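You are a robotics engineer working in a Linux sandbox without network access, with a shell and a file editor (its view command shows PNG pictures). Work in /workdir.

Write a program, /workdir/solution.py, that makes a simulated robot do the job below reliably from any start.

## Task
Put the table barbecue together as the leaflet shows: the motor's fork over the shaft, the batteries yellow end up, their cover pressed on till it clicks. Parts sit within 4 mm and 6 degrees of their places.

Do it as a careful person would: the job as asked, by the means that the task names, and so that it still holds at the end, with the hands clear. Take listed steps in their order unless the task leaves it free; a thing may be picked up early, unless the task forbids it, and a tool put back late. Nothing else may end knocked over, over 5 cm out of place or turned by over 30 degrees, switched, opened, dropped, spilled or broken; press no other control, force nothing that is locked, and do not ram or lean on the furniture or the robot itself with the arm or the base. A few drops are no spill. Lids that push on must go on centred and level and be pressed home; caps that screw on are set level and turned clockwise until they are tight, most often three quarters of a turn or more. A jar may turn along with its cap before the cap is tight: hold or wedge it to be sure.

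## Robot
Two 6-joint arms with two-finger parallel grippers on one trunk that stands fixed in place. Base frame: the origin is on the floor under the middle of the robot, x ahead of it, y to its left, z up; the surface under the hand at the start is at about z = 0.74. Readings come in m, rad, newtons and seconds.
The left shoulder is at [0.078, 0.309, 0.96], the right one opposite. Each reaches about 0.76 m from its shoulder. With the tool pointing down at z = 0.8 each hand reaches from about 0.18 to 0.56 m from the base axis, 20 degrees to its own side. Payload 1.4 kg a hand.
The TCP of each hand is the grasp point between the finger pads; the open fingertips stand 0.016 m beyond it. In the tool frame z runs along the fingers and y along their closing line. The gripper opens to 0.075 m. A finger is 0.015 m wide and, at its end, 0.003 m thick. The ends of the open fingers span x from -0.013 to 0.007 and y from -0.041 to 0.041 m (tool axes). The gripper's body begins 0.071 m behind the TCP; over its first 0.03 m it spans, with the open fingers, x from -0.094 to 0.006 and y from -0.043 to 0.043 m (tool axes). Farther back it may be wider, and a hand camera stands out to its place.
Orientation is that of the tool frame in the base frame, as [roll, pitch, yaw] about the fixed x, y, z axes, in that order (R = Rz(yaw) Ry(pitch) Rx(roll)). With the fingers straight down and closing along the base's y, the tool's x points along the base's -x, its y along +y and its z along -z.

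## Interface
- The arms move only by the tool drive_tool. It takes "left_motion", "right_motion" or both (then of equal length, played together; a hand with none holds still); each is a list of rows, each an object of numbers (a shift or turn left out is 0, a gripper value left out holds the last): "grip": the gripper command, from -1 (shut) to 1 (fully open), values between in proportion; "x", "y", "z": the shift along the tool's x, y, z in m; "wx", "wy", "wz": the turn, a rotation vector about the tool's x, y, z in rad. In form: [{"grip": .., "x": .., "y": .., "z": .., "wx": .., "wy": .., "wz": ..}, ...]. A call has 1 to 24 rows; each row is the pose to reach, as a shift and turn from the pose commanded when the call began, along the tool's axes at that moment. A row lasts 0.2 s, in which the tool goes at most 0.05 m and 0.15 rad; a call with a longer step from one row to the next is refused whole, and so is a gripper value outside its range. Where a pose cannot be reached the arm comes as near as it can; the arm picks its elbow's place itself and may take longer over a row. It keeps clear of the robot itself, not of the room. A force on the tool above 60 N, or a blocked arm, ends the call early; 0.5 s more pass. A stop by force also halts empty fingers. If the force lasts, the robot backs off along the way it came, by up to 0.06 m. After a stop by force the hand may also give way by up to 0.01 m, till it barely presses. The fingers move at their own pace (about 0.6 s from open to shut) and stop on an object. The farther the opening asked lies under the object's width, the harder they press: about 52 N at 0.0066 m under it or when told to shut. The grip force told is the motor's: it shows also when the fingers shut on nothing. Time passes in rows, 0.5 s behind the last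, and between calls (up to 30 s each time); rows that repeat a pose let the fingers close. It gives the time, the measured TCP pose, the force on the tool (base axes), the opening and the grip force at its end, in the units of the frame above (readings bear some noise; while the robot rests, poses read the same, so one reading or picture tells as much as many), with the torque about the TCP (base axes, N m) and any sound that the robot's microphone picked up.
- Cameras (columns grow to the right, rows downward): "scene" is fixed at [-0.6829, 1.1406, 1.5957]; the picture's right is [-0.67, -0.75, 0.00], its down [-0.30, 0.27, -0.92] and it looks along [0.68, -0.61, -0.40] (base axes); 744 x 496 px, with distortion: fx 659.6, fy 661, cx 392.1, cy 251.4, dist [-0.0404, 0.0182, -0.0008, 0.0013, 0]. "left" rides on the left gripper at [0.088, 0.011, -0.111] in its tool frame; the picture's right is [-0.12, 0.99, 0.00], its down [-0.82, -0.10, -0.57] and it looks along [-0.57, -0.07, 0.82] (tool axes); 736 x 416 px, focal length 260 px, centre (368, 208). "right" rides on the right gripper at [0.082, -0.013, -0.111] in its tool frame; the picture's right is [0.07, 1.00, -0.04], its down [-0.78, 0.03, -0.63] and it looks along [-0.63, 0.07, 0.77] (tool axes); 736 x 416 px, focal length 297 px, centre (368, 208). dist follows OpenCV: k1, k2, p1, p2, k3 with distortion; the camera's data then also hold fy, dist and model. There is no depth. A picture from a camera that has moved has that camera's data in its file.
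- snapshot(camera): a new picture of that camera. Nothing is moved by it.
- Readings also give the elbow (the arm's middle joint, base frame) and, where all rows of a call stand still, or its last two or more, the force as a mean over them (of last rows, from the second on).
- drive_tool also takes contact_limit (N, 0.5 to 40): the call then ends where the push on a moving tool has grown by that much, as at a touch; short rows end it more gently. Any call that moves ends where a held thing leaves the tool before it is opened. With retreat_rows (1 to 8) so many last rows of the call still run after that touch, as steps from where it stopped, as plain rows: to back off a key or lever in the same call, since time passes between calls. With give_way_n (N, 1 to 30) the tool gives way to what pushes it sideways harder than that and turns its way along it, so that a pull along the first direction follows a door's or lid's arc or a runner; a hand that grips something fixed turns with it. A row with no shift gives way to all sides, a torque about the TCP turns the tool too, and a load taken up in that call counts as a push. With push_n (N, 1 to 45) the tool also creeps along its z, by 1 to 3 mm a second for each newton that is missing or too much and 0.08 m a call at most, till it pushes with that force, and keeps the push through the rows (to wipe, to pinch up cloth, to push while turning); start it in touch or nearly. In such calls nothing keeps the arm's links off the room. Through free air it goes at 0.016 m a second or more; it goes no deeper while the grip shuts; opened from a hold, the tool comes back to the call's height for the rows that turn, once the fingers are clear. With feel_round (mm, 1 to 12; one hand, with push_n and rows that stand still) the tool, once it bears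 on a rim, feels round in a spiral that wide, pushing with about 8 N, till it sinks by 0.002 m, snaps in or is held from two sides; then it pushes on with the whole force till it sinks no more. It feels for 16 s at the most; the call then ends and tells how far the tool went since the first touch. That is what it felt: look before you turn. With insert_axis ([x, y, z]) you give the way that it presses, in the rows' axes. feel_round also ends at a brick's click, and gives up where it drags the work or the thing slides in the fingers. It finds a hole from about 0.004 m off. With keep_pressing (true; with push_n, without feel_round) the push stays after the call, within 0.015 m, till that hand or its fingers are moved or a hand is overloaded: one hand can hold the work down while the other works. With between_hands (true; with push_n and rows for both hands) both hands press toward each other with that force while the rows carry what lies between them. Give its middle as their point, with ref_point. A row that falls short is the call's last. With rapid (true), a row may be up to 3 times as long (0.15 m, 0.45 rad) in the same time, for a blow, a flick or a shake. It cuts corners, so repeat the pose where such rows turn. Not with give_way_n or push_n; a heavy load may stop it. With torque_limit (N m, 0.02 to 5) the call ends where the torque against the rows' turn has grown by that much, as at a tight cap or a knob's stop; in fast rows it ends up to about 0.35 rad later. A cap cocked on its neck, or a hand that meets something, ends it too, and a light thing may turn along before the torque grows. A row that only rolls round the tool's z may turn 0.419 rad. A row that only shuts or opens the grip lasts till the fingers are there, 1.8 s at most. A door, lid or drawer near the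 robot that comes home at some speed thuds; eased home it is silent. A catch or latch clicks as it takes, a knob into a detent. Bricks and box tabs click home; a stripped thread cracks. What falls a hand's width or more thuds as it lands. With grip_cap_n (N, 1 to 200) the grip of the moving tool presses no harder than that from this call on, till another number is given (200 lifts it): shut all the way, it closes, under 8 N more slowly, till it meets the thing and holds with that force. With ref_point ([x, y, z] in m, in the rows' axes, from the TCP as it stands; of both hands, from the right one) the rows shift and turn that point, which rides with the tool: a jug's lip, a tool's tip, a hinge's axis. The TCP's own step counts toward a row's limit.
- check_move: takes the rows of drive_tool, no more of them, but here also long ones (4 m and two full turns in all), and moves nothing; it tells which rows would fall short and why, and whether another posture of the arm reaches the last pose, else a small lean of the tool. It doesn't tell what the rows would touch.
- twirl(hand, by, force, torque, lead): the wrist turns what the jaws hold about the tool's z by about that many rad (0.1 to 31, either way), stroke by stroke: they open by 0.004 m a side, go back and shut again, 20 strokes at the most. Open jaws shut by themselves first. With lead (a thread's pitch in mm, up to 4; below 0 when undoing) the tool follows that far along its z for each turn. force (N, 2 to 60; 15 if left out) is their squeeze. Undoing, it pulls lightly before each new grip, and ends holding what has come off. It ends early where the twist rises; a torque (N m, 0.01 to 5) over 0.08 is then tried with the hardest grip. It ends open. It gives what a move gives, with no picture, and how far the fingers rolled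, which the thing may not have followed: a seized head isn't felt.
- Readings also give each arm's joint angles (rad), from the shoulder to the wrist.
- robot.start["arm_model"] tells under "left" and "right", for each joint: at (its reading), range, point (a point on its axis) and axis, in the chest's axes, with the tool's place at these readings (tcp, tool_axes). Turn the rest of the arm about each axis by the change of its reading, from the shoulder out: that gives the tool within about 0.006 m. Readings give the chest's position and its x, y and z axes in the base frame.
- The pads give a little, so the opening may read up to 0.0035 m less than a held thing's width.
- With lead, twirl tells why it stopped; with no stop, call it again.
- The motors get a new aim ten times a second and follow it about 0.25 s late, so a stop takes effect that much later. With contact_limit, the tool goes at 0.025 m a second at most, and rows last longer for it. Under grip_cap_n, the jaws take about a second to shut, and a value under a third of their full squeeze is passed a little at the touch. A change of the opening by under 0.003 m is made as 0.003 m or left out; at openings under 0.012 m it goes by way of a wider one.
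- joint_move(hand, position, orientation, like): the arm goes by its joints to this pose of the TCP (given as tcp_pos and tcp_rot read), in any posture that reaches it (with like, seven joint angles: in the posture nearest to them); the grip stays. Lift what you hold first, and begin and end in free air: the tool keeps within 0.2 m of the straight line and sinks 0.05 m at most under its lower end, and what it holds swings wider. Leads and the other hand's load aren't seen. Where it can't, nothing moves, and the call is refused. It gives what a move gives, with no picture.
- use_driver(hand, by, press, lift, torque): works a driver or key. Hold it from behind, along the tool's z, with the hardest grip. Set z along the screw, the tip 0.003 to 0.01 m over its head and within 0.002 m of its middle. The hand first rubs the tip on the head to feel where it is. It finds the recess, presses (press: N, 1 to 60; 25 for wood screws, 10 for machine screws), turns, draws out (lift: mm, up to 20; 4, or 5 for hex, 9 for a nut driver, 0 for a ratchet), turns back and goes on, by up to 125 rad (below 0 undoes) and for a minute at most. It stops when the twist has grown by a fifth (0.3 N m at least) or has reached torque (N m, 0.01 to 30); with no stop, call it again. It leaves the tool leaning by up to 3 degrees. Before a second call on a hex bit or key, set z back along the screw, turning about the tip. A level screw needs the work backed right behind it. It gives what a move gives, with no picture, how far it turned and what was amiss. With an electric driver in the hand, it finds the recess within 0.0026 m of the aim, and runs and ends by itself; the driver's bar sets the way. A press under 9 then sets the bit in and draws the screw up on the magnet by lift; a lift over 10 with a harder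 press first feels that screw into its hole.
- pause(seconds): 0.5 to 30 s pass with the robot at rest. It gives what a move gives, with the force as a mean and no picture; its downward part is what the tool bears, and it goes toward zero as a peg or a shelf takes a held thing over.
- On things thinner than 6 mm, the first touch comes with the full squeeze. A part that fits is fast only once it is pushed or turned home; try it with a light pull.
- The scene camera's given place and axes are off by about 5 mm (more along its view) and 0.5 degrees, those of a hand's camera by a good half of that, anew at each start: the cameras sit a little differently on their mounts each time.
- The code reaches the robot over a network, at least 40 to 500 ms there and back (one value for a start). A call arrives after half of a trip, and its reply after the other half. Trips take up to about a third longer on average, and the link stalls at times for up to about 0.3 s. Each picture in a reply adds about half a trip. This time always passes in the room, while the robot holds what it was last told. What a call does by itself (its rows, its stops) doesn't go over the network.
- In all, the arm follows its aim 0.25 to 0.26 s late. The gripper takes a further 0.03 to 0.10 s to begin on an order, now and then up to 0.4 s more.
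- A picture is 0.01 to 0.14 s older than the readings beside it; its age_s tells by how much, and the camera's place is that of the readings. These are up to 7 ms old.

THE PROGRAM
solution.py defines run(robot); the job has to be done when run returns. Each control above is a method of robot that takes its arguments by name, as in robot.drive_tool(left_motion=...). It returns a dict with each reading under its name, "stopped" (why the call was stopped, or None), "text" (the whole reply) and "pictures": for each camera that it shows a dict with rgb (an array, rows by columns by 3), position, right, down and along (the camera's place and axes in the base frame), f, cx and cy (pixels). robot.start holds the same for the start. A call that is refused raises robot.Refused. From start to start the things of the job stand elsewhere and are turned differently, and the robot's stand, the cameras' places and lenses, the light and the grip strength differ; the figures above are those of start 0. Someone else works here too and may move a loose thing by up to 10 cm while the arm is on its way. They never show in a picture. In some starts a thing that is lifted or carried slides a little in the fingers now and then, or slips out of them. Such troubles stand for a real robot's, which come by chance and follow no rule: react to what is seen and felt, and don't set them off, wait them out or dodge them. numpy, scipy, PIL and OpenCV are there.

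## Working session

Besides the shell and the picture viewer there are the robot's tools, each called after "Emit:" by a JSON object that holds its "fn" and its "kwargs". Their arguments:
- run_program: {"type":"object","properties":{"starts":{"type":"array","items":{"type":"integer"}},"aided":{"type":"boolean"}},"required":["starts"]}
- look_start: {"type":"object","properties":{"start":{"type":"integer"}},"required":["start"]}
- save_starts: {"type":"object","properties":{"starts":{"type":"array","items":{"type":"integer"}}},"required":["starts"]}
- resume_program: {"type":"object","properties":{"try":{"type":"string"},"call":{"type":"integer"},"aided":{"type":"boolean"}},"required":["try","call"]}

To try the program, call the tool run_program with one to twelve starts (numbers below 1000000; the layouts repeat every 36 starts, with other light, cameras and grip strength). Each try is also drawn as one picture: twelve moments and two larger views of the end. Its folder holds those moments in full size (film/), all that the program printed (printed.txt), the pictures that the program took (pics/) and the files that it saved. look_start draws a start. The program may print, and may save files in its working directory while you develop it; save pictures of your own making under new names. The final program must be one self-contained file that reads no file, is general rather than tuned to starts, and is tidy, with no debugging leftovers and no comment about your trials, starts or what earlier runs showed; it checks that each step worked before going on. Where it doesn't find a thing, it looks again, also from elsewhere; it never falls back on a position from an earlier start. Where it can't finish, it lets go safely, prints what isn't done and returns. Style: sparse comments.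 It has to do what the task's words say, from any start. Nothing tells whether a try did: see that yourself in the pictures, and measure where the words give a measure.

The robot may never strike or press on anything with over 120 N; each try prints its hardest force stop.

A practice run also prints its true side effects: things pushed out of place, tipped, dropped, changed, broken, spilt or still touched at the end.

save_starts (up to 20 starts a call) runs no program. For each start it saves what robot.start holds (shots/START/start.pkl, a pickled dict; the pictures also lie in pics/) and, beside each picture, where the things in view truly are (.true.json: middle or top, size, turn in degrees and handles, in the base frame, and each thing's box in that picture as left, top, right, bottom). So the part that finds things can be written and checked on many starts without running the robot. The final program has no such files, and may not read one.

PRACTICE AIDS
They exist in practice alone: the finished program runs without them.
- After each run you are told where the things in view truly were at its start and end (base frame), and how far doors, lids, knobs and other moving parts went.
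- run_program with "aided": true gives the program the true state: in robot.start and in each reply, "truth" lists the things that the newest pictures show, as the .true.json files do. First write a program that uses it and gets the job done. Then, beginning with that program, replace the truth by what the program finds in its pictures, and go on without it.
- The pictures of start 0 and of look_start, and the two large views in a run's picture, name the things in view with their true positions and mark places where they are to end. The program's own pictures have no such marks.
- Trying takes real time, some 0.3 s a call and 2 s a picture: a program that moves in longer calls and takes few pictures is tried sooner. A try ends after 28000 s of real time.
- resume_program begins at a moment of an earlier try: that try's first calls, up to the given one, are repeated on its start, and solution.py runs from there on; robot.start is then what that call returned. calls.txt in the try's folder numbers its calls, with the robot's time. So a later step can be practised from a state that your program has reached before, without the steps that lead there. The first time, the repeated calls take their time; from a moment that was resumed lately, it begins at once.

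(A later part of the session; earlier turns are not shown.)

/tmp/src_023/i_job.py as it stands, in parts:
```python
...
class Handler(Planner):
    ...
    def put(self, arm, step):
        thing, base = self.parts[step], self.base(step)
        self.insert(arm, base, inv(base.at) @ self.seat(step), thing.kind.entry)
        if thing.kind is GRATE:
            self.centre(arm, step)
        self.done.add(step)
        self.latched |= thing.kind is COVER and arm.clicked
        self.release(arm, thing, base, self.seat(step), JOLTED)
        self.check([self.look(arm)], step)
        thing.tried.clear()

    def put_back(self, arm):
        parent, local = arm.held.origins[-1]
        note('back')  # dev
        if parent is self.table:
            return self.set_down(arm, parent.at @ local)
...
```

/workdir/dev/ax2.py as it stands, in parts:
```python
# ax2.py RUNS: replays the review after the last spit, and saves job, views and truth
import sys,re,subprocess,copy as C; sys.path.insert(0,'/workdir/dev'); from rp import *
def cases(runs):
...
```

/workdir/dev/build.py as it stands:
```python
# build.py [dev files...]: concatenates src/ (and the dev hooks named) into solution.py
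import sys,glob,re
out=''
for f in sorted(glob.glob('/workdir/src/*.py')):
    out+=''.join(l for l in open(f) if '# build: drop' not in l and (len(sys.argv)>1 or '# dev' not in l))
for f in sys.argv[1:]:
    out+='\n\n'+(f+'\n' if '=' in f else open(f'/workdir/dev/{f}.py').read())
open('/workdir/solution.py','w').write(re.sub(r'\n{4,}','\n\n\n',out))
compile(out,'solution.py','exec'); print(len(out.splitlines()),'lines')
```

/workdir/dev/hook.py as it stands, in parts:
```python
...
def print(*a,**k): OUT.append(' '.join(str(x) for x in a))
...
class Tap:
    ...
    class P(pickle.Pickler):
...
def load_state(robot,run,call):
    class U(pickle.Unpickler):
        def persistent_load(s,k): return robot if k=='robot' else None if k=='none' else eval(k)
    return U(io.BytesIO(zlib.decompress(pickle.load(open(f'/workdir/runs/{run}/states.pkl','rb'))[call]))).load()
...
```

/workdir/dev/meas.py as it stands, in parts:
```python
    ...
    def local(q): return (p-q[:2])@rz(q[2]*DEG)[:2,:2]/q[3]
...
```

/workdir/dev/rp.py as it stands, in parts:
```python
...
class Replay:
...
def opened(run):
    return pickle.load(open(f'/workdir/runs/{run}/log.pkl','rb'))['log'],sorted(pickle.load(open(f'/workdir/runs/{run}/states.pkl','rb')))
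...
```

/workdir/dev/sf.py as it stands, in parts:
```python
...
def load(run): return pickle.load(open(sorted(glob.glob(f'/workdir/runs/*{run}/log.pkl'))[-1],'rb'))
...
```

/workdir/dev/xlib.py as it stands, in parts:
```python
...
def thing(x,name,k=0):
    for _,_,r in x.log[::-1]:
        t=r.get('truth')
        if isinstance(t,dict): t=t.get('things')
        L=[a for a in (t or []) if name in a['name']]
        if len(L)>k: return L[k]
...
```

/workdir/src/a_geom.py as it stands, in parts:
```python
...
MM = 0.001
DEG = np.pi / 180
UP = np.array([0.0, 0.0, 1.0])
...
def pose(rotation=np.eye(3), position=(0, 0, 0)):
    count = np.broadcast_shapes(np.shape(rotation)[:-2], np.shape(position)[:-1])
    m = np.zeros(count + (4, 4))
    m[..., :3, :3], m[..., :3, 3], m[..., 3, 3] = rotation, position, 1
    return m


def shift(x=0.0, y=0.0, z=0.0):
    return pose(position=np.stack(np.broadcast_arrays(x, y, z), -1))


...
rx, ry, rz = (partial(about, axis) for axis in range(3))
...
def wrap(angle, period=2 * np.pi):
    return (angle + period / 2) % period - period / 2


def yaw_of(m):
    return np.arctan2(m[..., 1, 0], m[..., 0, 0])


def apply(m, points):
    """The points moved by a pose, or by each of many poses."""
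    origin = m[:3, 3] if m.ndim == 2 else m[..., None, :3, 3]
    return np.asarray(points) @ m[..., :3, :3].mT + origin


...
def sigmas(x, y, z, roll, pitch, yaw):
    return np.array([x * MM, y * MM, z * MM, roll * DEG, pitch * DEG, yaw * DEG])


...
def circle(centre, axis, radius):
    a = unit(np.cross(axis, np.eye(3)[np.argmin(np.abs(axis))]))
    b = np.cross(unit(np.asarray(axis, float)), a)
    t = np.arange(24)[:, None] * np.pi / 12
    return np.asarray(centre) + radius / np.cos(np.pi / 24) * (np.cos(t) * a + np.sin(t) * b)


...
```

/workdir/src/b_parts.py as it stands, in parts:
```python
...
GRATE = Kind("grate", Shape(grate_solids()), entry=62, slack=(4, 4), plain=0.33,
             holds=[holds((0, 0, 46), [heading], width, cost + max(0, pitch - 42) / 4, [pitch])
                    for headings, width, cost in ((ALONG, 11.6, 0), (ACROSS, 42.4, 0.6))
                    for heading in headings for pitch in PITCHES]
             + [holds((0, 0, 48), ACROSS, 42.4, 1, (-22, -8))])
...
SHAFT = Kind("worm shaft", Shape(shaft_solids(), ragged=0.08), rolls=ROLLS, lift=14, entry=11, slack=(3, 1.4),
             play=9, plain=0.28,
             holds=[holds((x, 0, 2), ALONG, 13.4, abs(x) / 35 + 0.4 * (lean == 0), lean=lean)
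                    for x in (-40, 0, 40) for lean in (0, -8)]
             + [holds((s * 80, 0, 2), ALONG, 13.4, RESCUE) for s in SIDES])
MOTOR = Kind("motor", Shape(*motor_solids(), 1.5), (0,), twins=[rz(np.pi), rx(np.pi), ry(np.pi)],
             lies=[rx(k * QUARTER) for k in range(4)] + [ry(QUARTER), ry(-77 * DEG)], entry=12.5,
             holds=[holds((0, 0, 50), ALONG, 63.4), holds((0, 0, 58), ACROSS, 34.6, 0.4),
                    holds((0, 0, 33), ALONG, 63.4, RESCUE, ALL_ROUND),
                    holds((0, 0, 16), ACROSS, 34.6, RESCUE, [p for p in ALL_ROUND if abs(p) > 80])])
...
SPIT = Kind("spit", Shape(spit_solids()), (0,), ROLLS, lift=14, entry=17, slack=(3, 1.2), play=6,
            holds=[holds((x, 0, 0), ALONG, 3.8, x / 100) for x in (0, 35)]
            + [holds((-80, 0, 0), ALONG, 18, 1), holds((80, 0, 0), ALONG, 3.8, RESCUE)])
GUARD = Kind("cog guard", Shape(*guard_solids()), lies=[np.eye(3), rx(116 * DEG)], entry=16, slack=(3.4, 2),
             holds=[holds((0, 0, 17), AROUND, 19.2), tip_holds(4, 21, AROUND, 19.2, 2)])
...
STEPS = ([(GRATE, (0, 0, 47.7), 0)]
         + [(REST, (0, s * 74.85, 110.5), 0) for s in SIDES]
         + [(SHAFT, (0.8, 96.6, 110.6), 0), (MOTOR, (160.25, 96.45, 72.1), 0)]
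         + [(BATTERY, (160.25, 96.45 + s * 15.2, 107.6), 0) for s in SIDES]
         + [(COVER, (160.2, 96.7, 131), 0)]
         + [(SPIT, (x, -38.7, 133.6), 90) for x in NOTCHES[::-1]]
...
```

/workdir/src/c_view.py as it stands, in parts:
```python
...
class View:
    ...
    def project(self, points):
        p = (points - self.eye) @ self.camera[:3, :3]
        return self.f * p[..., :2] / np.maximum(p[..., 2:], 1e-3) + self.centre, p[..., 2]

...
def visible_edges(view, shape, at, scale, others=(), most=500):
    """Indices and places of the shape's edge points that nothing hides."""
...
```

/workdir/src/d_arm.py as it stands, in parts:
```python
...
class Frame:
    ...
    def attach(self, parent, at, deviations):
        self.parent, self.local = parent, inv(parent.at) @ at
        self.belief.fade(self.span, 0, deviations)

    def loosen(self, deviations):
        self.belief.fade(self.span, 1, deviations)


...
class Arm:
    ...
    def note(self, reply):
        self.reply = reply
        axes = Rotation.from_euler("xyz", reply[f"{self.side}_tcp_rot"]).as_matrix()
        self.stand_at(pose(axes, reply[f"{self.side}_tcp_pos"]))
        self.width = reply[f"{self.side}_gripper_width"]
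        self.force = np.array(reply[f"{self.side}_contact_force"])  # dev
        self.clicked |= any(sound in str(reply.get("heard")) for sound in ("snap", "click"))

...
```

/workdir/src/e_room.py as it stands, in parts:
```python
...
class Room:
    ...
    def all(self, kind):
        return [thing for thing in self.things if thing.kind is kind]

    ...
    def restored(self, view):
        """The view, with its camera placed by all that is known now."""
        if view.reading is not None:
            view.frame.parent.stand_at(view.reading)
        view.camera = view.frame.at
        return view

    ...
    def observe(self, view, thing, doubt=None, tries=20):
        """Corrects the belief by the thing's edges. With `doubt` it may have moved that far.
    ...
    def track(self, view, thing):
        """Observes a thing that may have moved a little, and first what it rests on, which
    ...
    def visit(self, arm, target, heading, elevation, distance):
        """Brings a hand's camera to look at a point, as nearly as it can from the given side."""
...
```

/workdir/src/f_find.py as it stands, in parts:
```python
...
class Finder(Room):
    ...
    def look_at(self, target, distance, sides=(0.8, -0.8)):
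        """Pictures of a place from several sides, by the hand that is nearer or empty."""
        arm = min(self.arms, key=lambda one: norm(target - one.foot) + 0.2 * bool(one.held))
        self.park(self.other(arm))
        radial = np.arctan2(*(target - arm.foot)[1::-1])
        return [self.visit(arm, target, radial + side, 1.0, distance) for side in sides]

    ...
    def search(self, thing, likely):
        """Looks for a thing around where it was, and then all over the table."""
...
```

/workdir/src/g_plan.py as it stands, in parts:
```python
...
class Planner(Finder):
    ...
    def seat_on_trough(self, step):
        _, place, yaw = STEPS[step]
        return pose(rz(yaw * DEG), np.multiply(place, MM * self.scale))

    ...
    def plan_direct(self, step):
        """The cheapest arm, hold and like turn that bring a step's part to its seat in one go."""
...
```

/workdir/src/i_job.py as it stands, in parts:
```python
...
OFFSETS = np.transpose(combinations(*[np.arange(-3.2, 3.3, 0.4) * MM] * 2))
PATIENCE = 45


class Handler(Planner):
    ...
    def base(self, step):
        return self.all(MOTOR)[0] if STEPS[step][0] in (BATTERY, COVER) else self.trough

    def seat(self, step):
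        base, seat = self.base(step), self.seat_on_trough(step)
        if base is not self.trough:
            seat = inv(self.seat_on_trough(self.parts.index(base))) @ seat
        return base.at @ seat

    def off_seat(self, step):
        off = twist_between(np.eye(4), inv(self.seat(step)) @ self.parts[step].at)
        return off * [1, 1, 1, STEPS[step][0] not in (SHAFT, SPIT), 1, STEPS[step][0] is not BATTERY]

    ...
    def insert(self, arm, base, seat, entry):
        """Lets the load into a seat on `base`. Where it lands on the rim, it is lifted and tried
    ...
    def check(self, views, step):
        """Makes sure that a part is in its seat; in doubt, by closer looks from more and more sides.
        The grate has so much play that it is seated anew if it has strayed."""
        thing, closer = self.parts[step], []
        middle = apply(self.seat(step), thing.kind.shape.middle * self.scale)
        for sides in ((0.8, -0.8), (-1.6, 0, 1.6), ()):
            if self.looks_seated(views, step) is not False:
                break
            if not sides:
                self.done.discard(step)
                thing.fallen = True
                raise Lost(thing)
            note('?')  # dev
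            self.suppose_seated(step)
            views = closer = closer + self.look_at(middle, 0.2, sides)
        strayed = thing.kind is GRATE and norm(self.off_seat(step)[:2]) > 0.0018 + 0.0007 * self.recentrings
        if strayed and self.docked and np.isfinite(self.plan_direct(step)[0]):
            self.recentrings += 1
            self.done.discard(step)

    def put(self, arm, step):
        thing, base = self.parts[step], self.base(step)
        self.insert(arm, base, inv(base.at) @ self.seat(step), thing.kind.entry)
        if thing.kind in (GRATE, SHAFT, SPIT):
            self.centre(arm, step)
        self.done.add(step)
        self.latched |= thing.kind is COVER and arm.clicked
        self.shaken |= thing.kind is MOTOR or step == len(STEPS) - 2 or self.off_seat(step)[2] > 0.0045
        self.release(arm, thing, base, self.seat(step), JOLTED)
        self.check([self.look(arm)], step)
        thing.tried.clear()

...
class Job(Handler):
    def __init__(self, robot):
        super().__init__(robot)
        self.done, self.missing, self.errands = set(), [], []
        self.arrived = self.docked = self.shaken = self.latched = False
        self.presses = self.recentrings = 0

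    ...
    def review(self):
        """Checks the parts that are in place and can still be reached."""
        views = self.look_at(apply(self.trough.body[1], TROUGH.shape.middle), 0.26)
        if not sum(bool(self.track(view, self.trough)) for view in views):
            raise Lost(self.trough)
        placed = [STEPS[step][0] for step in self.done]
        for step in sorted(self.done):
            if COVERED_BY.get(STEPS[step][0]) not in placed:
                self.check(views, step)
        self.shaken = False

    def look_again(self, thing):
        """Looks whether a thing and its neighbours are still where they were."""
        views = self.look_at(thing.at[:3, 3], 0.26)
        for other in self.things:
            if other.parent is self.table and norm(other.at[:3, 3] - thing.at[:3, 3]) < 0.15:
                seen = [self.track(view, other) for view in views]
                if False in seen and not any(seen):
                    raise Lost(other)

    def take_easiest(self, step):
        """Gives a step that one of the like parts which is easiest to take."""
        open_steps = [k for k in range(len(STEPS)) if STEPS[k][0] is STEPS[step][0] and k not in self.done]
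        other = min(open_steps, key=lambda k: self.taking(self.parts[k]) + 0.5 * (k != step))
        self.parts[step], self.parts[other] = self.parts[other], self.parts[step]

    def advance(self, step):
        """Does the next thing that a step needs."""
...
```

```bash
cd /workdir && grep -n "def trough_solids" -A32 src/b_parts.py | cut -d- -f2-; grep -n "def look_at" -A1 src/f_find.py; grep -n "def wrap" -A3 src/a_geom.py; cat dev/r0.py
```

```text
11:def trough_solids():
    solids = walls(-120.6, 120.6, -72.3, 72.3, 45.4, 109.2, 2.8)
    solids += [box(-117.8, 117.8, -69.5, 69.5, 45.4, 47.7)]
    for sx in SIDES:
        for sy in SIDES:
            solids += [box(sx * 72.4, sx * 101.4, sy * 77.4, sy * 80.3, 79.5, 109.2),
                       box(sx * 72.4, sx * 75.4, sy * 72.3, sy * 77.4, 79.5, 109.2),
                       box(sx * 98.4, sx * 101.4, sy * 72.3, sy * 77.4, 79.5, 109.2),
                       rod((sx * 112.7, sy * 52.7, 45.4), (sx * 112.7, sy * 82.6, 2), 3.7,
                           rims=(0, 0)),
                       box(sx * 105.9, sx * 119.5, sy * 72.9, sy * 86.6, 0, 1)]
        ends = sx * 120.6, sx * 126.5
        pin = sx * 123.4, 113.8
        solids += [rod((sx * 112.7, -78.6, 3), (sx * 112.7, 78.6, 3), 3, rims=(0, 0)),
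                   box(*ends, 48.3, 121.3, 88.2, 106.9),
                   prism([(85.1, 106.9), (92.6, 106.9), (92.6, 114.2), (90, 119), (85.1, 119)],
                         0, *ends),
                   prism([(121.3, 106.9), (100.6, 106.9), (100.6, 114.2), (103.2, 119),
                          (121.3, 119)], 0, *ends),
                   rod((*pin, 119), (*pin, 158), 2.9, rims=(0, 0)),
                   rod((*pin, 148), (*pin, 150), 7.6),
                   rod((*pin, 158), (*pin, 165), 2.9, 1.2, rims=(0, 1))]
    solids += walls(139.1, 181.4, 60.9, 132, 67.9, 84.2, 2.95)
    return solids + [box(142, 178.5, 63.8, 129.1, 67.9, 71.3), box(120.6, 139.1, 59, 70, 61.6, 71.3)]


def grate_solids():
    """Most of the bars have no edges, lest they be taken for their neighbours."""
    bars = [box(x - 2.6, x + 2.6, -65.5, 65.5, 6.5, 9.8) for x in np.linspace(-111, 111, 14)]
    for bar in bars[1:4] + bars[5:9] + bars[10:-1]:
        bar.edges = bar.edges[:0]
    return ([box(-16.5, 16.5, -3.7, 3.7, 9.8, 39.8), box(-20.7, 20.7, -5.5, 5.5, 39.8, 54.4)]
            + [box(-113.5, 113.5, s * 53.1, s * 58.7, 0, 6.5) for s in SIDES] + bars)
64:    def look_at(self, target, distance, sides=(0.8, -0.8)):
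65-        """Pictures of a place from several sides, by the hand that is nearer or empty."""
76:def wrap(angle, period=2 * np.pi):
77-    return (angle + period / 2) % period - period / 2
78-
79-
_run=run
def run(robot):
    try: _run(Tap(robot)); NOTES.append(OUT[-1])
    except Exception: say(traceback.format_exc()[-700:])
    finish()
```

```bash
cd /workdir && cat > /tmp/e.py <<'E'
import sys; sys.path.insert(0,'/workdir/dev'); from ed import sub
sub('src/f_find.py','''sides=(0.8, -0.8)):
        """Pictures of a place from several sides, by the hand that is nearer or empty."""''',
'''sides=(0.8, -0.8), along=None):
        """Pictures of a place, by the hand that is nearer or empty. The sides count from the line
        out from that arm, or from a line `along` a given heading."""''',
'''        return [self.visit(arm, target, radial + side, 1.0, distance) for side in sides]''',
'''        heading = radial if along is None else radial + wrap(along - radial, np.pi)
        return [self.visit(arm, target, heading + side, 1.0, distance) for side in sides]''')
sub('src/i_job.py','''in doubt, by closer looks from more and more sides.
        The grate has so much play that it is seated anew if it has strayed."""''','''in doubt, by closer looks from more and more sides."""''',
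'''        strayed = thing.kind is GRATE and norm(self.off_seat(step)[:2]) > 0.0018 + 0.0007 * self.recentrings
        if strayed and self.docked and np.isfinite(self.plan_direct(step)[0]):
            self.recentrings += 1
            self.done.discard(step)
''','''        if thing.kind is GRATE:
            self.mind_stray(step, 0.0018)

    def mind_stray(self, step, limit):
        """Has a part with much play seated anew if it lies too far from the middle of its seat."""
        strayed = norm(self.off_seat(step)[:2] * (self.parts[step].kind.slack > 0.002))
        if (strayed > limit + 0.0007 * self.recentred.count(step) and self.docked
                and np.isfinite(self.plan_direct(step)[0])):
            note(f'stray{step}:{strayed / MM:.1f}')  # dev
            self.recentred.append(step)
            self.done.discard(step)
''','''        self.done, self.missing, self.errands = set(), [], []''','''        self.done, self.missing, self.errands, self.recentred = set(), [], [], []''',
'self.presses = self.recentrings = 0','self.presses = 0',
'''                self.check(views, step)
        self.shaken = False
''','''                self.check(views, step)
        if len(self.done) == len(STEPS) - 1 and GUARD not in placed:
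            self.check_cogs()
        self.shaken = False

    def check_cogs(self):
        """Looks closely along the shaft, where it shows best whether each cog sits over it."""
        shaft = self.all(SHAFT)[0].at
        views = [self.look_at(apply(shaft, [x, 0, 0]) + 0.02 * UP, 0.15, [0], yaw_of(shaft))[0]
                 for x in (0.06, -0.06)]
        for view in views:
            self.track(view, self.trough)
        for step in [step for step in self.done if STEPS[step][0] is SPIT]:
            self.parts[step].loosen(sigmas(0, 3, 0, 0, 0, 0))
            for view in views:
                self.observe(view, self.parts[step])
            print('  cog', self.off_seat(step) / sigmas(1, 1, 1, 1, 1, 1))  # dev
            self.mind_stray(step, 0.0024)
''')
E
python /tmp/e.py; grep -n "def suppose_seated" -A6 src/i_job.py; grep -n "def nudged" -A8 src/a_geom.py
```

```text
213:    def suppose_seated(self, step):
214-        thing, slack = self.parts[step], self.parts[step].kind.slack
215-        off = self.off_seat(step)[:2].clip(-slack / 2, slack / 2)
216-        thing.attach(self.base(step), self.seat(step) @ shift(*off),
217-                     sigmas(*(0.6 * slack / MM), 0.5, 0.4, 0.3, 0.6))
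218-
219-    def looks_seated(self, views, step):
90:def nudged(m, twist):
91-    """The pose shifted by twist[:3] and turned about its own origin by twist[3:]."""
92-    return pose(turn(twist[..., 3:]) @ m[..., :3, :3], m[..., :3, 3] + twist[..., :3])
93-
94-
95-def twist_between(a, b):
96-    return np.concatenate([b[..., :3, 3] - a[..., :3, 3],
97-                           turn_of(b[..., :3, :3] @ a[..., :3, :3].mT)], -1)
98-
```

```bash
cd /workdir && cat > /tmp/e.py <<'E'
import sys; sys.path.insert(0,'/workdir/dev'); from ed import sub
sub('src/i_job.py','''        thing.attach(self.base(step), self.seat(step) @ shift(*off),
                     sigmas(*(0.6 * slack / MM), 0.5, 0.4, 0.3, 0.6))''','''        play = np.abs(self.seat_on_trough(step)[:2, :2]) @ slack / MM
        thing.attach(self.base(step), self.seat(step) @ shift(*off), sigmas(*(0.6 * play), 0.5, 0.4, 0.3, 0.6))''',
'''        self.shaken |= thing.kind is MOTOR or step == len(STEPS) - 2 or self.off_seat(step)[2] > 0.0045''',
'''        self.shaken |= thing.kind is MOTOR or self.done == ALL_BUT_GUARD or self.off_seat(step)[2] > 0.0045''',
'''        if len(self.done) == len(STEPS) - 1 and GUARD not in placed:''','''        if self.done == ALL_BUT_GUARD:''',
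'''PATIENCE = 45
''','''ALL_BUT_GUARD = set(range(len(STEPS) - 1))
PATIENCE = 45
''')
E
python /tmp/e.py; cat > dev/inj.py <<'E'
import os
_put=Job.put; RNG=np.random.default_rng(int(os.getcwd().split('start')[-1]) if 'start' in os.getcwd() else 0)
def put(s,arm,step):
    t=s.parts[step]
    if t.kind is SPIT and len(t.origins)==1 and not os.getcwd().endswith('303'):
        d=RNG.uniform(-4,4); note(f'inj{d:.0f}'); t.local=t.local@shift(-d*MM); arm.held_at=arm.held_at@shift(-d*MM)
    return _put(s,arm,step)
Job.put=put
E
python dev/build.py hook inj r0
```

```text
2800 lines
```

Emit:
{"fn": "run_program", "kwargs": {"starts": [303,306,217,218,219,220], "aided": true}}

```text
start 303: the program ran to its end; ended at 1114 s after 724 calls; force stops 0; side effects: none; picture: runs/042_start303/film.png
truly, at the start (base frame, m): barbecue trough middle [0.529, -0.114, 0.82], turned -94.0 degrees; charcoal grate middle [0.32, -0.066, 0.764], turned -95.0 degrees; notched spit rest middle [0.331, -0.376, 0.773], turned -9.0 degrees; notched spit rest middle [0.338, -0.333, 0.773], turned -9.0 degrees; brass worm shaft middle [0.366, -0.45, 0.758], turned 179.0 degrees; red spit motor middle [0.306, -0.248, 0.769], turned 40.0 degrees; blue battery middle [0.664, -0.521, 0.76], turned -150.0 degrees; blue battery middle [0.53, -0.392, 0.76], turned 14.0 degrees; cogged spit middle [0.479, 0.346, 0.76], turned -91.0 degrees; cogged spit middle [0.478, 0.299, 0.76], turned -91.0 degrees; cogged spit middle [0.477, 0.25, 0.76], turned -91.0 degrees; cogged spit middle [0.476, 0.204, 0.76], turned -91.0 degrees; cogged spit middle [0.476, 0.156, 0.76], turned -91.0 degrees; cogged spit middle [0.475, 0.108, 0.76], turned -91.0 degrees; red cog guard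 middle [0.355, -0.568, 0.749], turned -154.0 degrees; battery cover middle [0.718, -0.325, 0.751], turned -15.0 degrees
truly, at the end (base frame, m): barbecue trough middle [0.397, -0.071, 0.82], turned -175.0 degrees; charcoal grate middle [0.42, -0.045, 0.814], turned -175.0 degrees; notched spit rest middle [0.428, -0.121, 0.854], turned 5.0 degrees; notched spit rest middle [0.415, 0.031, 0.854], turned 5.0 degrees; brass worm shaft middle [0.43, -0.144, 0.85], turned -175.0 degrees; red spit motor middle [0.271, -0.157, 0.843], turned -175.0 degrees; cogged spit middle [0.516, 0.002, 0.872], turned -175.0 degrees; cogged spit middle [0.478, -0.002, 0.872], turned -175.0 degrees; cogged spit middle [0.439, -0.006, 0.872], turned -175.0 degrees; cogged spit middle [0.399, -0.008, 0.872], turned -175.0 degrees; cogged spit middle [0.36, -0.01, 0.872], turned -175.0 degrees; cogged spit middle [0.319, -0.015, 0.872], turned -175.0 degrees; red cog guard middle [0.432, -0.161, 0.904], turned -175.0 degrees; battery cover middle [0.266, -0.157, 0.885], turned -175.0 degrees; shaft block middle [0.366, -0.45, 0.748], turned -91.0 degrees; slotted block middle [0.334, -0.356, 0.748], turned -99.0 degrees
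grate:r16@30 drag:r16/16>-174 stray0:3.9 grate:r14@10 c c c rest:r36@10 rest:r37@20 shaft:r79@0 motor:r35@0 battery:r68@0 battery:r206@52 pullbattery cover[ 0.   1.3 -0.8 -1.3 -0.4 -2. ][-0.15  0.   -0.  ] cover:r13@0 x press14! spit:l2@0 c c spit:l2@0 c spit:l3@10 c spit:l4@20 spit:l5@30 c spit:l6@40 c stray11:2.6 stray12:3.1 spit:l4@20 spit:l5@30 c c c guard:r102@10 The barbecue is put together. 1743s

start 306: the program ran to its end; ended at 1644 s after 963 calls; force stops 0; side effects: none; picture: runs/042_start306/film.png
truly, at the start (base frame, m): barbecue trough middle [0.644, 0.153, 0.818], turned 2.0 degrees; charcoal grate middle [0.406, 0.189, 0.765], turned -86.0 degrees; notched spit rest middle [0.461, -0.148, 0.774], turned 21.0 degrees; notched spit rest middle [0.446, -0.109, 0.774], turned 21.0 degrees; brass worm shaft middle [0.471, -0.22, 0.759], turned -163.0 degrees; red spit motor middle [0.409, -0.003, 0.77], turned 42.0 degrees; blue battery middle [0.607, -0.054, 0.762], turned -34.0 degrees; blue battery middle [0.572, -0.033, 0.762], turned -94.0 degrees; cogged spit middle [0.377, 0.581, 0.761], turned -77.0 degrees; cogged spit middle [0.387, 0.537, 0.761], turned -77.0 degrees; cogged spit middle [0.397, 0.492, 0.761], turned -77.0 degrees; cogged spit middle [0.407, 0.449, 0.761], turned -77.0 degrees; cogged spit middle [0.417, 0.405, 0.761], turned -77.0 degrees; cogged spit middle [0.427, 0.36, 0.761], turned -77.0 degrees; red cog guard middle [0.568, -0.336, 0.75], turned 153.0 degrees; spit rack middle [0.438, 0.479, 0.751], turned -77.0 degrees
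truly, at the end (base frame, m): barbecue trough middle [0.48, 0.127, 0.818], turned -158.0 degrees; charcoal grate middle [0.495, 0.158, 0.813], turned -158.0 degrees; notched spit rest middle [0.468, 0.225, 0.851], turned 22.0 degrees; notched spit rest middle [0.522, 0.089, 0.851], turned 22.0 degrees; brass worm shaft middle [0.53, 0.07, 0.847], turned -158.0 degrees; red spit motor middle [0.389, 0.014, 0.841], turned -158.0 degrees; cogged spit middle [0.569, 0.225, 0.869], turned -159.0 degrees; cogged spit middle [0.535, 0.211, 0.869], turned -159.0 degrees; cogged spit middle [0.5, 0.198, 0.869], turned -159.0 degrees; cogged spit middle [0.463, 0.187, 0.869], turned -158.0 degrees; cogged spit middle [0.428, 0.171, 0.869], turned -158.0 degrees; cogged spit middle [0.393, 0.158, 0.869], turned -159.0 degrees; red cog guard middle [0.538, 0.054, 0.899], turned -158.0 degrees; battery cover middle [0.384, 0.012, 0.881], turned 21.0 degrees; spit rack middle [0.438, 0.479, 0.751], turned -77.0 degrees; shaft block middle [0.471, -0.219, 0.749], turned -73.0 degrees
grate:l6@40 x x x x x x c c c drag:l13/26>-171 drag:l14/14>-169 aside motor:l36@10 stray0:3.4 grate:l14@10 rest:r40@47 rest:r64@56 [spit rest LOST #253] rest:r43@60 slid1 shaft:r126@30 motor:l1@-15 battery:r105@40 battery:r193@40 pullbattery cover[ 0.4  1.5 -0.8 -2.1 -0.1 -1.6][-0.1  -0.09 -0.  ] cover:r17@40 press14! spit:l2@0 inj-4 slid4 c spit:l2@0 inj-2 spit:l2@0 inj-3 spit:l3@10 inj3 spit:l4@20 inj4 x x slid4 c c c ? ? [spit LOST #671] found[ 1  0 -1  0  0  0] spit:l5@30 c spit:l5@30 inj3 x x x x x stray11:3.4 stray12:3.6 stray13:4.5 spit:l3@10 c spit:l4@20 c spit:l6@40 stray12:3.1 spit:l4@20 guard:r139@47 x x The barbecue is put together. 2411s

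start 217: the program ran to its end; ended at 1364 s after 813 calls; force stops 0; side effects: none; picture: runs/042_start217/film.png
truly, at the start (base frame, m): barbecue trough middle [0.52, -0.13, 0.828], turned -92.0 degrees; charcoal grate middle [0.335, -0.045, 0.776], turned -91.0 degrees; notched spit rest middle [0.4, -0.375, 0.785], turned 3.0 degrees; notched spit rest middle [0.398, -0.335, 0.785], turned 3.0 degrees; brass worm shaft middle [0.424, -0.458, 0.77], turned 177.0 degrees; red spit motor middle [0.338, -0.251, 0.781], turned -10.0 degrees; blue battery middle [0.49, -0.602, 0.773], turned 59.0 degrees; blue battery middle [0.73, -0.351, 0.773], turned -60.0 degrees; cogged spit middle [0.445, 0.409, 0.772], turned -81.0 degrees; cogged spit middle [0.452, 0.366, 0.772], turned -81.0 degrees; cogged spit middle [0.459, 0.322, 0.772], turned -81.0 degrees; cogged spit middle [0.466, 0.278, 0.772], turned -81.0 degrees; cogged spit middle [0.473, 0.234, 0.772], turned -81.0 degrees; cogged spit middle [0.479, 0.19, 0.772], turned -81.0 degrees; red cog guard middle [0.48, -0.533, 0.761], turned 0.0 degrees; battery cover middle [0.631, -0.396, 0.763], turned -53.0 degrees
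truly, at the end (base frame, m): barbecue trough middle [0.394, -0.006, 0.828], turned -163.0 degrees; charcoal grate middle [0.412, 0.021, 0.822], turned -163.0 degrees; notched spit rest middle [0.432, -0.047, 0.86], turned 17.0 degrees; notched spit rest middle [0.391, 0.09, 0.86], turned 17.0 degrees; brass worm shaft middle [0.439, -0.067, 0.856], turned -163.0 degrees; red spit motor middle [0.295, -0.11, 0.85], turned -163.0 degrees; cogged spit middle [0.49, 0.082, 0.877], turned -164.0 degrees; cogged spit middle [0.455, 0.073, 0.877], turned -163.0 degrees; cogged spit middle [0.419, 0.061, 0.877], turned -164.0 degrees; cogged spit middle [0.384, 0.05, 0.877], turned -164.0 degrees; cogged spit middle [0.348, 0.04, 0.877], turned -164.0 degrees; cogged spit middle [0.312, 0.03, 0.877], turned -163.0 degrees; red cog guard middle [0.444, -0.083, 0.907], turned 17.0 degrees; battery cover middle [0.29, -0.111, 0.889], turned 17.0 degrees; shaft block middle [0.424, -0.457, 0.761], turned -93.0 degrees; slotted block middle [0.399, -0.354, 0.76], turned -87.0 degrees
grate:r15@20 c drag:r9/9>-165 rest:r36@10 rest:r38@30 ? shaft:r80@10 motor:r24@0 stray0:2.5 grate:l14@10 battery:r81@20 battery:r206@52 cover:r17@40 x press34! spit:l2@0 inj3 spit:l2@0 inj2 spit:l3@10 inj2 spit:l3@10 inj1 spit:l3@10 inj-1 spit:l4@20 inj3 x x stray8:4.3 stray9:3.5 stray10:3.3 stray11:2.8 stray13:5.2 spit:l2@0 c spit:l3@10 spit:l4@20 stray11:3.5 spit:l3@10 guard:r113@10 The barbecue is put together. 1991s

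start 218: the program ran to its end; ended at 1370 s after 759 calls; force stops 0; side effects: none; picture: runs/042_start218/film.png
truly, at the start (base frame, m): barbecue trough middle [0.538, 0.03, 0.818], turned -117.0 degrees; charcoal grate middle [0.268, 0.082, 0.764], turned -95.0 degrees; notched spit rest middle [0.348, -0.247, 0.772], turned 2.0 degrees; notched spit rest middle [0.347, -0.204, 0.772], turned 2.0 degrees; brass worm shaft middle [0.342, -0.324, 0.757], turned 170.0 degrees; red spit motor middle [0.262, -0.102, 0.768], turned -81.0 degrees; blue battery middle [0.527, -0.181, 0.76], turned 171.0 degrees; blue battery middle [0.358, -0.095, 0.76], turned 161.0 degrees; cogged spit middle [0.378, 0.496, 0.759], turned -98.0 degrees; cogged spit middle [0.371, 0.45, 0.759], turned -98.0 degrees; cogged spit middle [0.365, 0.404, 0.759], turned -98.0 degrees; cogged spit middle [0.359, 0.358, 0.759], turned -98.0 degrees; cogged spit middle [0.352, 0.312, 0.759], turned -98.0 degrees; cogged spit middle [0.346, 0.266, 0.759], turned -98.0 degrees; red cog guard middle [0.375, -0.461, 0.748], turned -158.0 degrees; battery cover middle [0.645, -0.223, 0.75], turned 90.0 degrees
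truly, at the end (base frame, m): barbecue trough middle [0.4, 0.076, 0.818], turned -168.0 degrees; charcoal grate middle [0.421, 0.104, 0.812], turned -169.0 degrees; notched spit rest middle [0.435, 0.03, 0.852], turned 12.0 degrees; notched spit rest middle [0.406, 0.177, 0.852], turned 12.0 degrees; brass worm shaft middle [0.441, 0.009, 0.847], turned -169.0 degrees; red spit motor middle [0.287, -0.023, 0.841], turned -169.0 degrees; cogged spit middle [0.508, 0.16, 0.869], turned -169.0 degrees; cogged spit middle [0.47, 0.153, 0.869], turned -169.0 degrees; cogged spit middle [0.431, 0.144, 0.869], turned -169.0 degrees; cogged spit middle [0.393, 0.136, 0.869], turned -169.0 degrees; cogged spit middle [0.356, 0.128, 0.869], turned -169.0 degrees; cogged spit middle [0.318, 0.121, 0.869], turned -169.0 degrees; red cog guard middle [0.444, -0.009, 0.9], turned -169.0 degrees; battery cover middle [0.282, -0.024, 0.882], turned -168.0 degrees; spit rack middle [0.399, 0.375, 0.749], turned -98.0 degrees; shaft block middle [0.341, -0.324, 0.747], turned -100.0 degrees
grate:r17@40 c c drag:l8/8>-171 stray0:3.7 grate:l14@10 [grate LOST #118] found[-1  2 49  0  0  0] stray0:2.7 grate:l24@0 slid4 rest:r37@20 ? rest:r39@40 slid4 shaft:r81@20 motor:r14@10 slid6 battery:r90@0 battery:r222@0 cover:r17@40 press6! spit:l2@0 inj4 spit:l2@0 inj1 spit:l2@0 inj2 spit:l2@0 inj1 spit:l3@10 inj-3 spit:l4@20 inj-2 c stray8:5.3 stray9:2.6 stray10:3.2 stray11:3.3 spit:l2@0 guard:r158@20 The barbecue is put together. 1932s

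start 219: the program ran to its end; ended at 1503 s after 801 calls; force stops 0; side effects: none; picture: runs/042_start219/film.png
truly, at the start (base frame, m): barbecue trough middle [0.632, -0.027, 0.816], turned -179.0 degrees; charcoal grate middle [0.366, 0.049, 0.762], turned -91.0 degrees; notched spit rest middle [0.424, -0.299, 0.771], turned 5.0 degrees; notched spit rest middle [0.421, -0.257, 0.771], turned 5.0 degrees; brass worm shaft middle [0.49, -0.377, 0.756], turned -8.0 degrees; red spit motor middle [0.382, -0.125, 0.767], turned -82.0 degrees; blue battery middle [0.511, -0.5, 0.759], turned 148.0 degrees; blue battery middle [0.734, -0.401, 0.759], turned 175.0 degrees; cogged spit middle [0.482, 0.448, 0.758], turned -98.0 degrees; cogged spit middle [0.476, 0.402, 0.758], turned -98.0 degrees; cogged spit middle [0.469, 0.356, 0.758], turned -98.0 degrees; cogged spit middle [0.463, 0.31, 0.758], turned -98.0 degrees; cogged spit middle [0.456, 0.264, 0.758], turned -98.0 degrees; cogged spit middle [0.45, 0.218, 0.758], turned -98.0 degrees; red cog guard middle [0.425, -0.436, 0.747], turned -2.0 degrees; battery cover middle [0.601, -0.271, 0.749], turned 99.0 degrees
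truly, at the end (base frame, m): barbecue trough middle [0.425, 0.035, 0.816], turned -175.0 degrees; charcoal grate middle [0.447, 0.06, 0.811], turned -174.0 degrees; notched spit rest middle [0.44, 0.133, 0.85], turned 5.0 degrees; notched spit rest middle [0.454, -0.016, 0.85], turned 5.0 degrees; brass worm shaft middle [0.458, -0.036, 0.846], turned 6.0 degrees; red spit motor middle [0.303, -0.051, 0.84], turned -175.0 degrees; cogged spit middle [0.54, 0.107, 0.868], turned -175.0 degrees; cogged spit middle [0.5, 0.103, 0.868], turned -175.0 degrees; cogged spit middle [0.462, 0.098, 0.868], turned -174.0 degrees; cogged spit middle [0.424, 0.096, 0.868], turned -175.0 degrees; cogged spit middle [0.385, 0.092, 0.868], turned -174.0 degrees; cogged spit middle [0.346, 0.087, 0.868], turned -175.0 degrees; red cog guard middle [0.457, -0.054, 0.899], turned 5.0 degrees; battery cover middle [0.297, -0.052, 0.88], turned -174.0 degrees; shaft block middle [0.49, -0.376, 0.746], turned -98.0 degrees; slotted block middle [0.423, -0.279, 0.746], turned -85.0 degrees
drag:r4/4>-162 grate:r17@40 c c c drag:r15/15>-172 stray0:2.3 grate:l15@20 rest:r37@20 rest:r40@47 shaft:r80@10 c c c motor:l28@40 [motor was not gripped well #274] aside motor:r2@0 motor:r14@10 battery:r90@0 battery:r206@52 cover:r15@20 press14! spit:l2@0 inj2 spit:l3@10 inj-2 c c c spit:l3@10 inj2 spit:l4@20 inj4 x x c spit:l5@30 inj-2 c c c spit:l7@47 inj3 stray10:3.3 stray11:4.5 stray13:4.7 spit:l3@10 c spit:l4@20 c c c spit:l7@47 guard:r114@20 The barbecue is put together. 2081s

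start 220: the program ran to its end; ended at 1422 s after 838 calls; force stops 0; side effects: none; picture: runs/042_start220/film.png
truly, at the start (base frame, m): barbecue trough middle [0.689, -0.099, 0.821], turned -9.0 degrees; charcoal grate middle [0.322, -0.029, 0.767], turned -86.0 degrees; notched spit rest middle [0.346, -0.307, 0.776], turned 7.0 degrees; notched spit rest middle [0.341, -0.265, 0.776], turned 7.0 degrees; brass worm shaft middle [0.398, -0.389, 0.761], turned -177.0 degrees; red spit motor middle [0.458, -0.116, 0.772], turned 100.0 degrees; blue battery middle [0.264, -0.206, 0.763], turned 23.0 degrees; blue battery middle [0.638, -0.515, 0.763], turned -168.0 degrees; cogged spit middle [0.445, 0.458, 0.763], turned -77.0 degrees; cogged spit middle [0.455, 0.414, 0.763], turned -77.0 degrees; cogged spit middle [0.465, 0.368, 0.763], turned -77.0 degrees; cogged spit middle [0.475, 0.323, 0.763], turned -77.0 degrees; cogged spit middle [0.485, 0.278, 0.763], turned -77.0 degrees; cogged spit middle [0.495, 0.234, 0.763], turned -77.0 degrees; red cog guard middle [0.393, -0.505, 0.752], turned -12.0 degrees; battery cover middle [0.795, -0.274, 0.754], turned -141.0 degrees
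truly, at the end (base frame, m): barbecue trough middle [0.396, -0.02, 0.821], turned -123.0 degrees; charcoal grate middle [0.39, 0.013, 0.815], turned -123.0 degrees; notched spit rest middle [0.329, 0.054, 0.854], turned 57.0 degrees; notched spit rest middle [0.454, -0.027, 0.854], turned 57.0 degrees; brass worm shaft middle [0.472, -0.039, 0.85], turned -123.0 degrees; red spit motor middle [0.388, -0.168, 0.844], turned -123.0 degrees; cogged spit middle [0.411, 0.115, 0.872], turned -123.0 degrees; cogged spit middle [0.391, 0.083, 0.872], turned 57.0 degrees; cogged spit middle [0.37, 0.05, 0.872], turned -123.0 degrees; cogged spit middle [0.349, 0.018, 0.872], turned -123.0 degrees; cogged spit middle [0.326, -0.013, 0.872], turned -123.0 degrees; cogged spit middle [0.306, -0.045, 0.872], turned -123.0 degrees; red cog guard middle [0.486, -0.048, 0.902], turned 58.0 degrees; battery cover middle [0.385, -0.172, 0.884], turned -122.0 degrees; shaft block middle [0.398, -0.388, 0.751], turned -87.0 degrees; slotted block middle [0.344, -0.285, 0.751], turned -84.0 degrees
drag:r15/15>-81 grate:l4@20 slid4 slid-4 aside motor:r13@0 [motor LOST #99] found[-2  1  0  0  0  1] aside motor:r13@0 drag:l7/7>-130 stray0:4.0 grate:l4@20 rest:r37@20 ? rest:r36@10 shaft:r81@20 motor:r13@0 battery:r24@0 battery:r61@40 pullbattery cover[ 0.1  1.4 -0.7 -2.   0.1  1.6][-0.15 -0.01 -0.  ] cover:r8@52 press28! spit:l3@10 inj3 spit:l3@10 inj-3 c c spit:l3@10 inj3 spit:l3@10 inj3 spit:l3@10 inj-1 [spit LOST #587] found[ 71  39  26   3  -2 -53] spit:l3@10 inj2 stray8:4.3 stray10:3.7 stray11:4.7 stray13:2.9 spit:r2@0 spit:l3@10 c spit:l3@10 c guard:r93@30 slid3 The barbecue is put together. 2079s
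```

```bash
cd /workdir && cat > dev/cg.py <<'E'
# cg.py RUNS: cog checks against the truth
import sys,pickle,glob,re; sys.path.insert(0,'/workdir/src')
from b_parts import *
np.set_printoptions(precision=1,suppress=True,linewidth=200)
def true_spits(log,i):
    for _,_,r in log[i::-1]:
        N={}
        for x in r.get('truth') or []: N.setdefault(x['name'].split()[-1],[]).append(x)
        if 'trough' in N and len(N.get('spit',[]))==6: break
    t=N['trough'][0]; s=t['size'][0]/.312
    M=pose(rz(t['yaw']*DEG),(*t['centre'][:2],t['foot_top_z'][0]+.002))@shift(-.025*s,-.0225*s)
    p=np.array([apply(inv(M),x['centre'])/s/MM for x in N['spit']]); return p[np.argsort(-p[:,0]),1]+37.2
if __name__=='__main__':
  A=[]
  for d in sorted(sum([glob.glob(f'/workdir/runs/{r}*') for r in sys.argv[1:]],[])):
    log=pickle.load(open(d+'/log.pkl','rb'))['log']; e=[]
    for l in open(d+'/out.txt'):
        m=re.search(r' pic (\d+) ',l)
        if m: pic=int(m[1])
        if l.startswith('  cog'):
            e.append(float(l.split('[')[1].split()[0]))
            if len(e)==6: t=true_spits(log,pic); print(d[-3:],pic,t,np.array(e)); A.append([t,e]); e=[]
    print(d[-3:],'end',true_spits(log,len(log)-1))
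  A=np.array(A); print(np.polyfit(A[:,0].ravel(),A[:,1].ravel(),1).round(2).tolist(),(A[:,1]-A[:,0]).std())
E
python dev/cg.py 042
```

```text
217 591 [ 3.2  2.9  2.   2.  -0.3  5. ] [4.3 3.5 3.3 2.8 0.6 5.2]
217 743 [-1.  -0.   1.   0.7 -0.3  1.4] [ 1.8  1.1  1.  -0.7  3.5  2.1]
217 780 [-1.  -0.   1.   0.7 -0.3  1.4] [ 1.6  1.1  0.1 -0.8  3.2  2. ]
217 end [-1.  -0.   1.   0.7 -0.3  1.4]
218 603 [ 3.1  1.   1.3  2.4 -1.4  0.4] [ 5.3  2.5  3.1  3.3 -0.3  1.4]
218 726 [-1.   0.1 -0.1  0.  -0.7  0.4] [ 1.8  1.7 -0.2  1.4  1.7  0.8]
218 end [-1.   0.1 -0.1  0.  -0.7  0.4]
219 664 [ 1.5  0.9  2.2  3.5 -0.1  3.2] [1.9 0.8 3.3 4.5 0.7 4.7]
219 770 [ 1.2 -0.4 -1.   0.4 -1.3 -1.8] [ 1.5  0.4  1.8  0.  -0.7 -0.4]
219 end [ 1.2 -0.4 -1.   0.4 -1.3 -1.8]
220 671 [ 2.9 -3.   1.9  3.2 -0.8  0.8] [ 4.3 -1.1  3.7  4.7  0.7  2.9]
220 805 [-2.4 -3.  -0.6 -0.4 -0.8 -1.4] [-0.9  0.6  0.7 -0.9  1.   0.1]
220 end [-2.4 -3.  -0.6 -0.4 -0.8 -1.4]
303 618 [-1.3 -2.7 -1.3  0.1  0.5 -1. ] [1.4 0.5 1.8 2.6 3.1 1.5]
303 692 [-1.3 -2.7 -1.3  0.1 -0.4 -1.1] [ 1.3 -0.1  1.6  3.   1.5  1.7]
303 end [-1.3 -2.7 -1.3  0.1 -0.4 -1.1]
306 783 [-2.5 -1.8 -3.1  1.2  0.4  2.8] [ 0.1  1.2 -1.2  3.4  3.6  4.5]
306 883 [-2.5 -1.8 -3.5  0.2  1.7  1.4] [-0.4  0.7 -1.2  3.1  2.   2.4]
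306 920 [-2.8 -1.8 -3.5  0.2  1.3  1. ] [-0.3  0.7 -1.4  2.7  1.9  2. ]
306 end [-2.8 -1.8 -3.5  0.2  1.3  1. ]
[0.72, 1.6] 1.1256170677615436
```

```bash
cd /workdir && python dev/build.py hook r0 && cat > dev/ax3.py <<'E'
# replays the cog checks
import sys,re,glob; sys.path.insert(0,'/workdir/dev'); from cg import true_spits; from rp import *
def cases(pat):
    for d in sorted(glob.glob(f'/workdir/runs/{pat}')):
        run=d.split('/')[-1]; log,states=opened(run)
        for c in states[-30:]:
            job=load_state(Replay(log,c,c+60),run,c)
            if not(len(job.done)==14 and job.shaken and not job.missing): continue
            got=[]
            def cc():
                shaft=job.all(SHAFT)[0].at
                got.extend(job.look_at(apply(shaft,[x,0,0])+0.02*UP,0.15,[0],yaw_of(shaft))[0] for x in (.06,-.06))
            job.check_cogs=cc
            try: job.review()
            except (Done,Trouble) as e: P(run,c,'replay',e); continue
            del job.check_cogs; FITS.clear(); OUT.clear()
            yield run,job,got,true_spits(log,job.robot.i)
if __name__=='__main__':
    I=[]
    for pat in ('042_start303','042_start220'):
      for run,job,views,t in cases(pat):
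        for v in views: job.track(v,job.trough)
        row=[]
        for v in views:
            job.restored(v); im=cv2.resize(cv2.imdecode(job.robot.log[v.id if v.id>0 else job.robot.i-2*(v is views[0])][2]['pictures'][v.frame.parent.side]['rgb'],1)[...,::-1],None,fx=2,fy=2,interpolation=cv2.INTER_CUBIC).copy()
            for k,step in enumerate(range(8,14)):
                at=job.seat(step)@shift((t[k]+1.5)*MM)
                _,pts,_=visible_edges(v,SPIT.shape,at,job.scale,[],300)
                for p in v.project(apply(at,pts))[0]: cv2.circle(im,tuple(int(round(x*2+.5)) for x in p),1,(0,0,255),-1)
            row.append(im[:640,380:1100])
        I.append(np.hstack(row)); P(t); break
    cv2.imwrite('view/a.png',np.vstack(I))
E
python dev/ax3.py
```

```text
2790 lines
[-1.32 -2.69 -1.32  0.05  0.45 -1.01]Traceback (most recent call last):
  File "/workdir/dev/ax3.py", line 25, in <module>
    job.restored(v); im=cv2.resize(cv2.imdecode(job.robot.log[v.id if v.id>0 else job.robot.i-2*(v is views[0])][2]['pictures'][v.frame.parent.side]['rgb'],1)[...,::-1],None,fx=2,fy=2,interpolation=cv2.INTER_CUBIC).copy()
                                                ~~~~~~~~~~~~~~~~~~~~~~~~~~~~~~~~~~~~~~~~~~~~~~~~~~~~~~~~~~~~~~~~~~~~~~~~~~~~~~~^^^^^^^^^^^^^^^^^^^^^
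KeyError: 'right'
```

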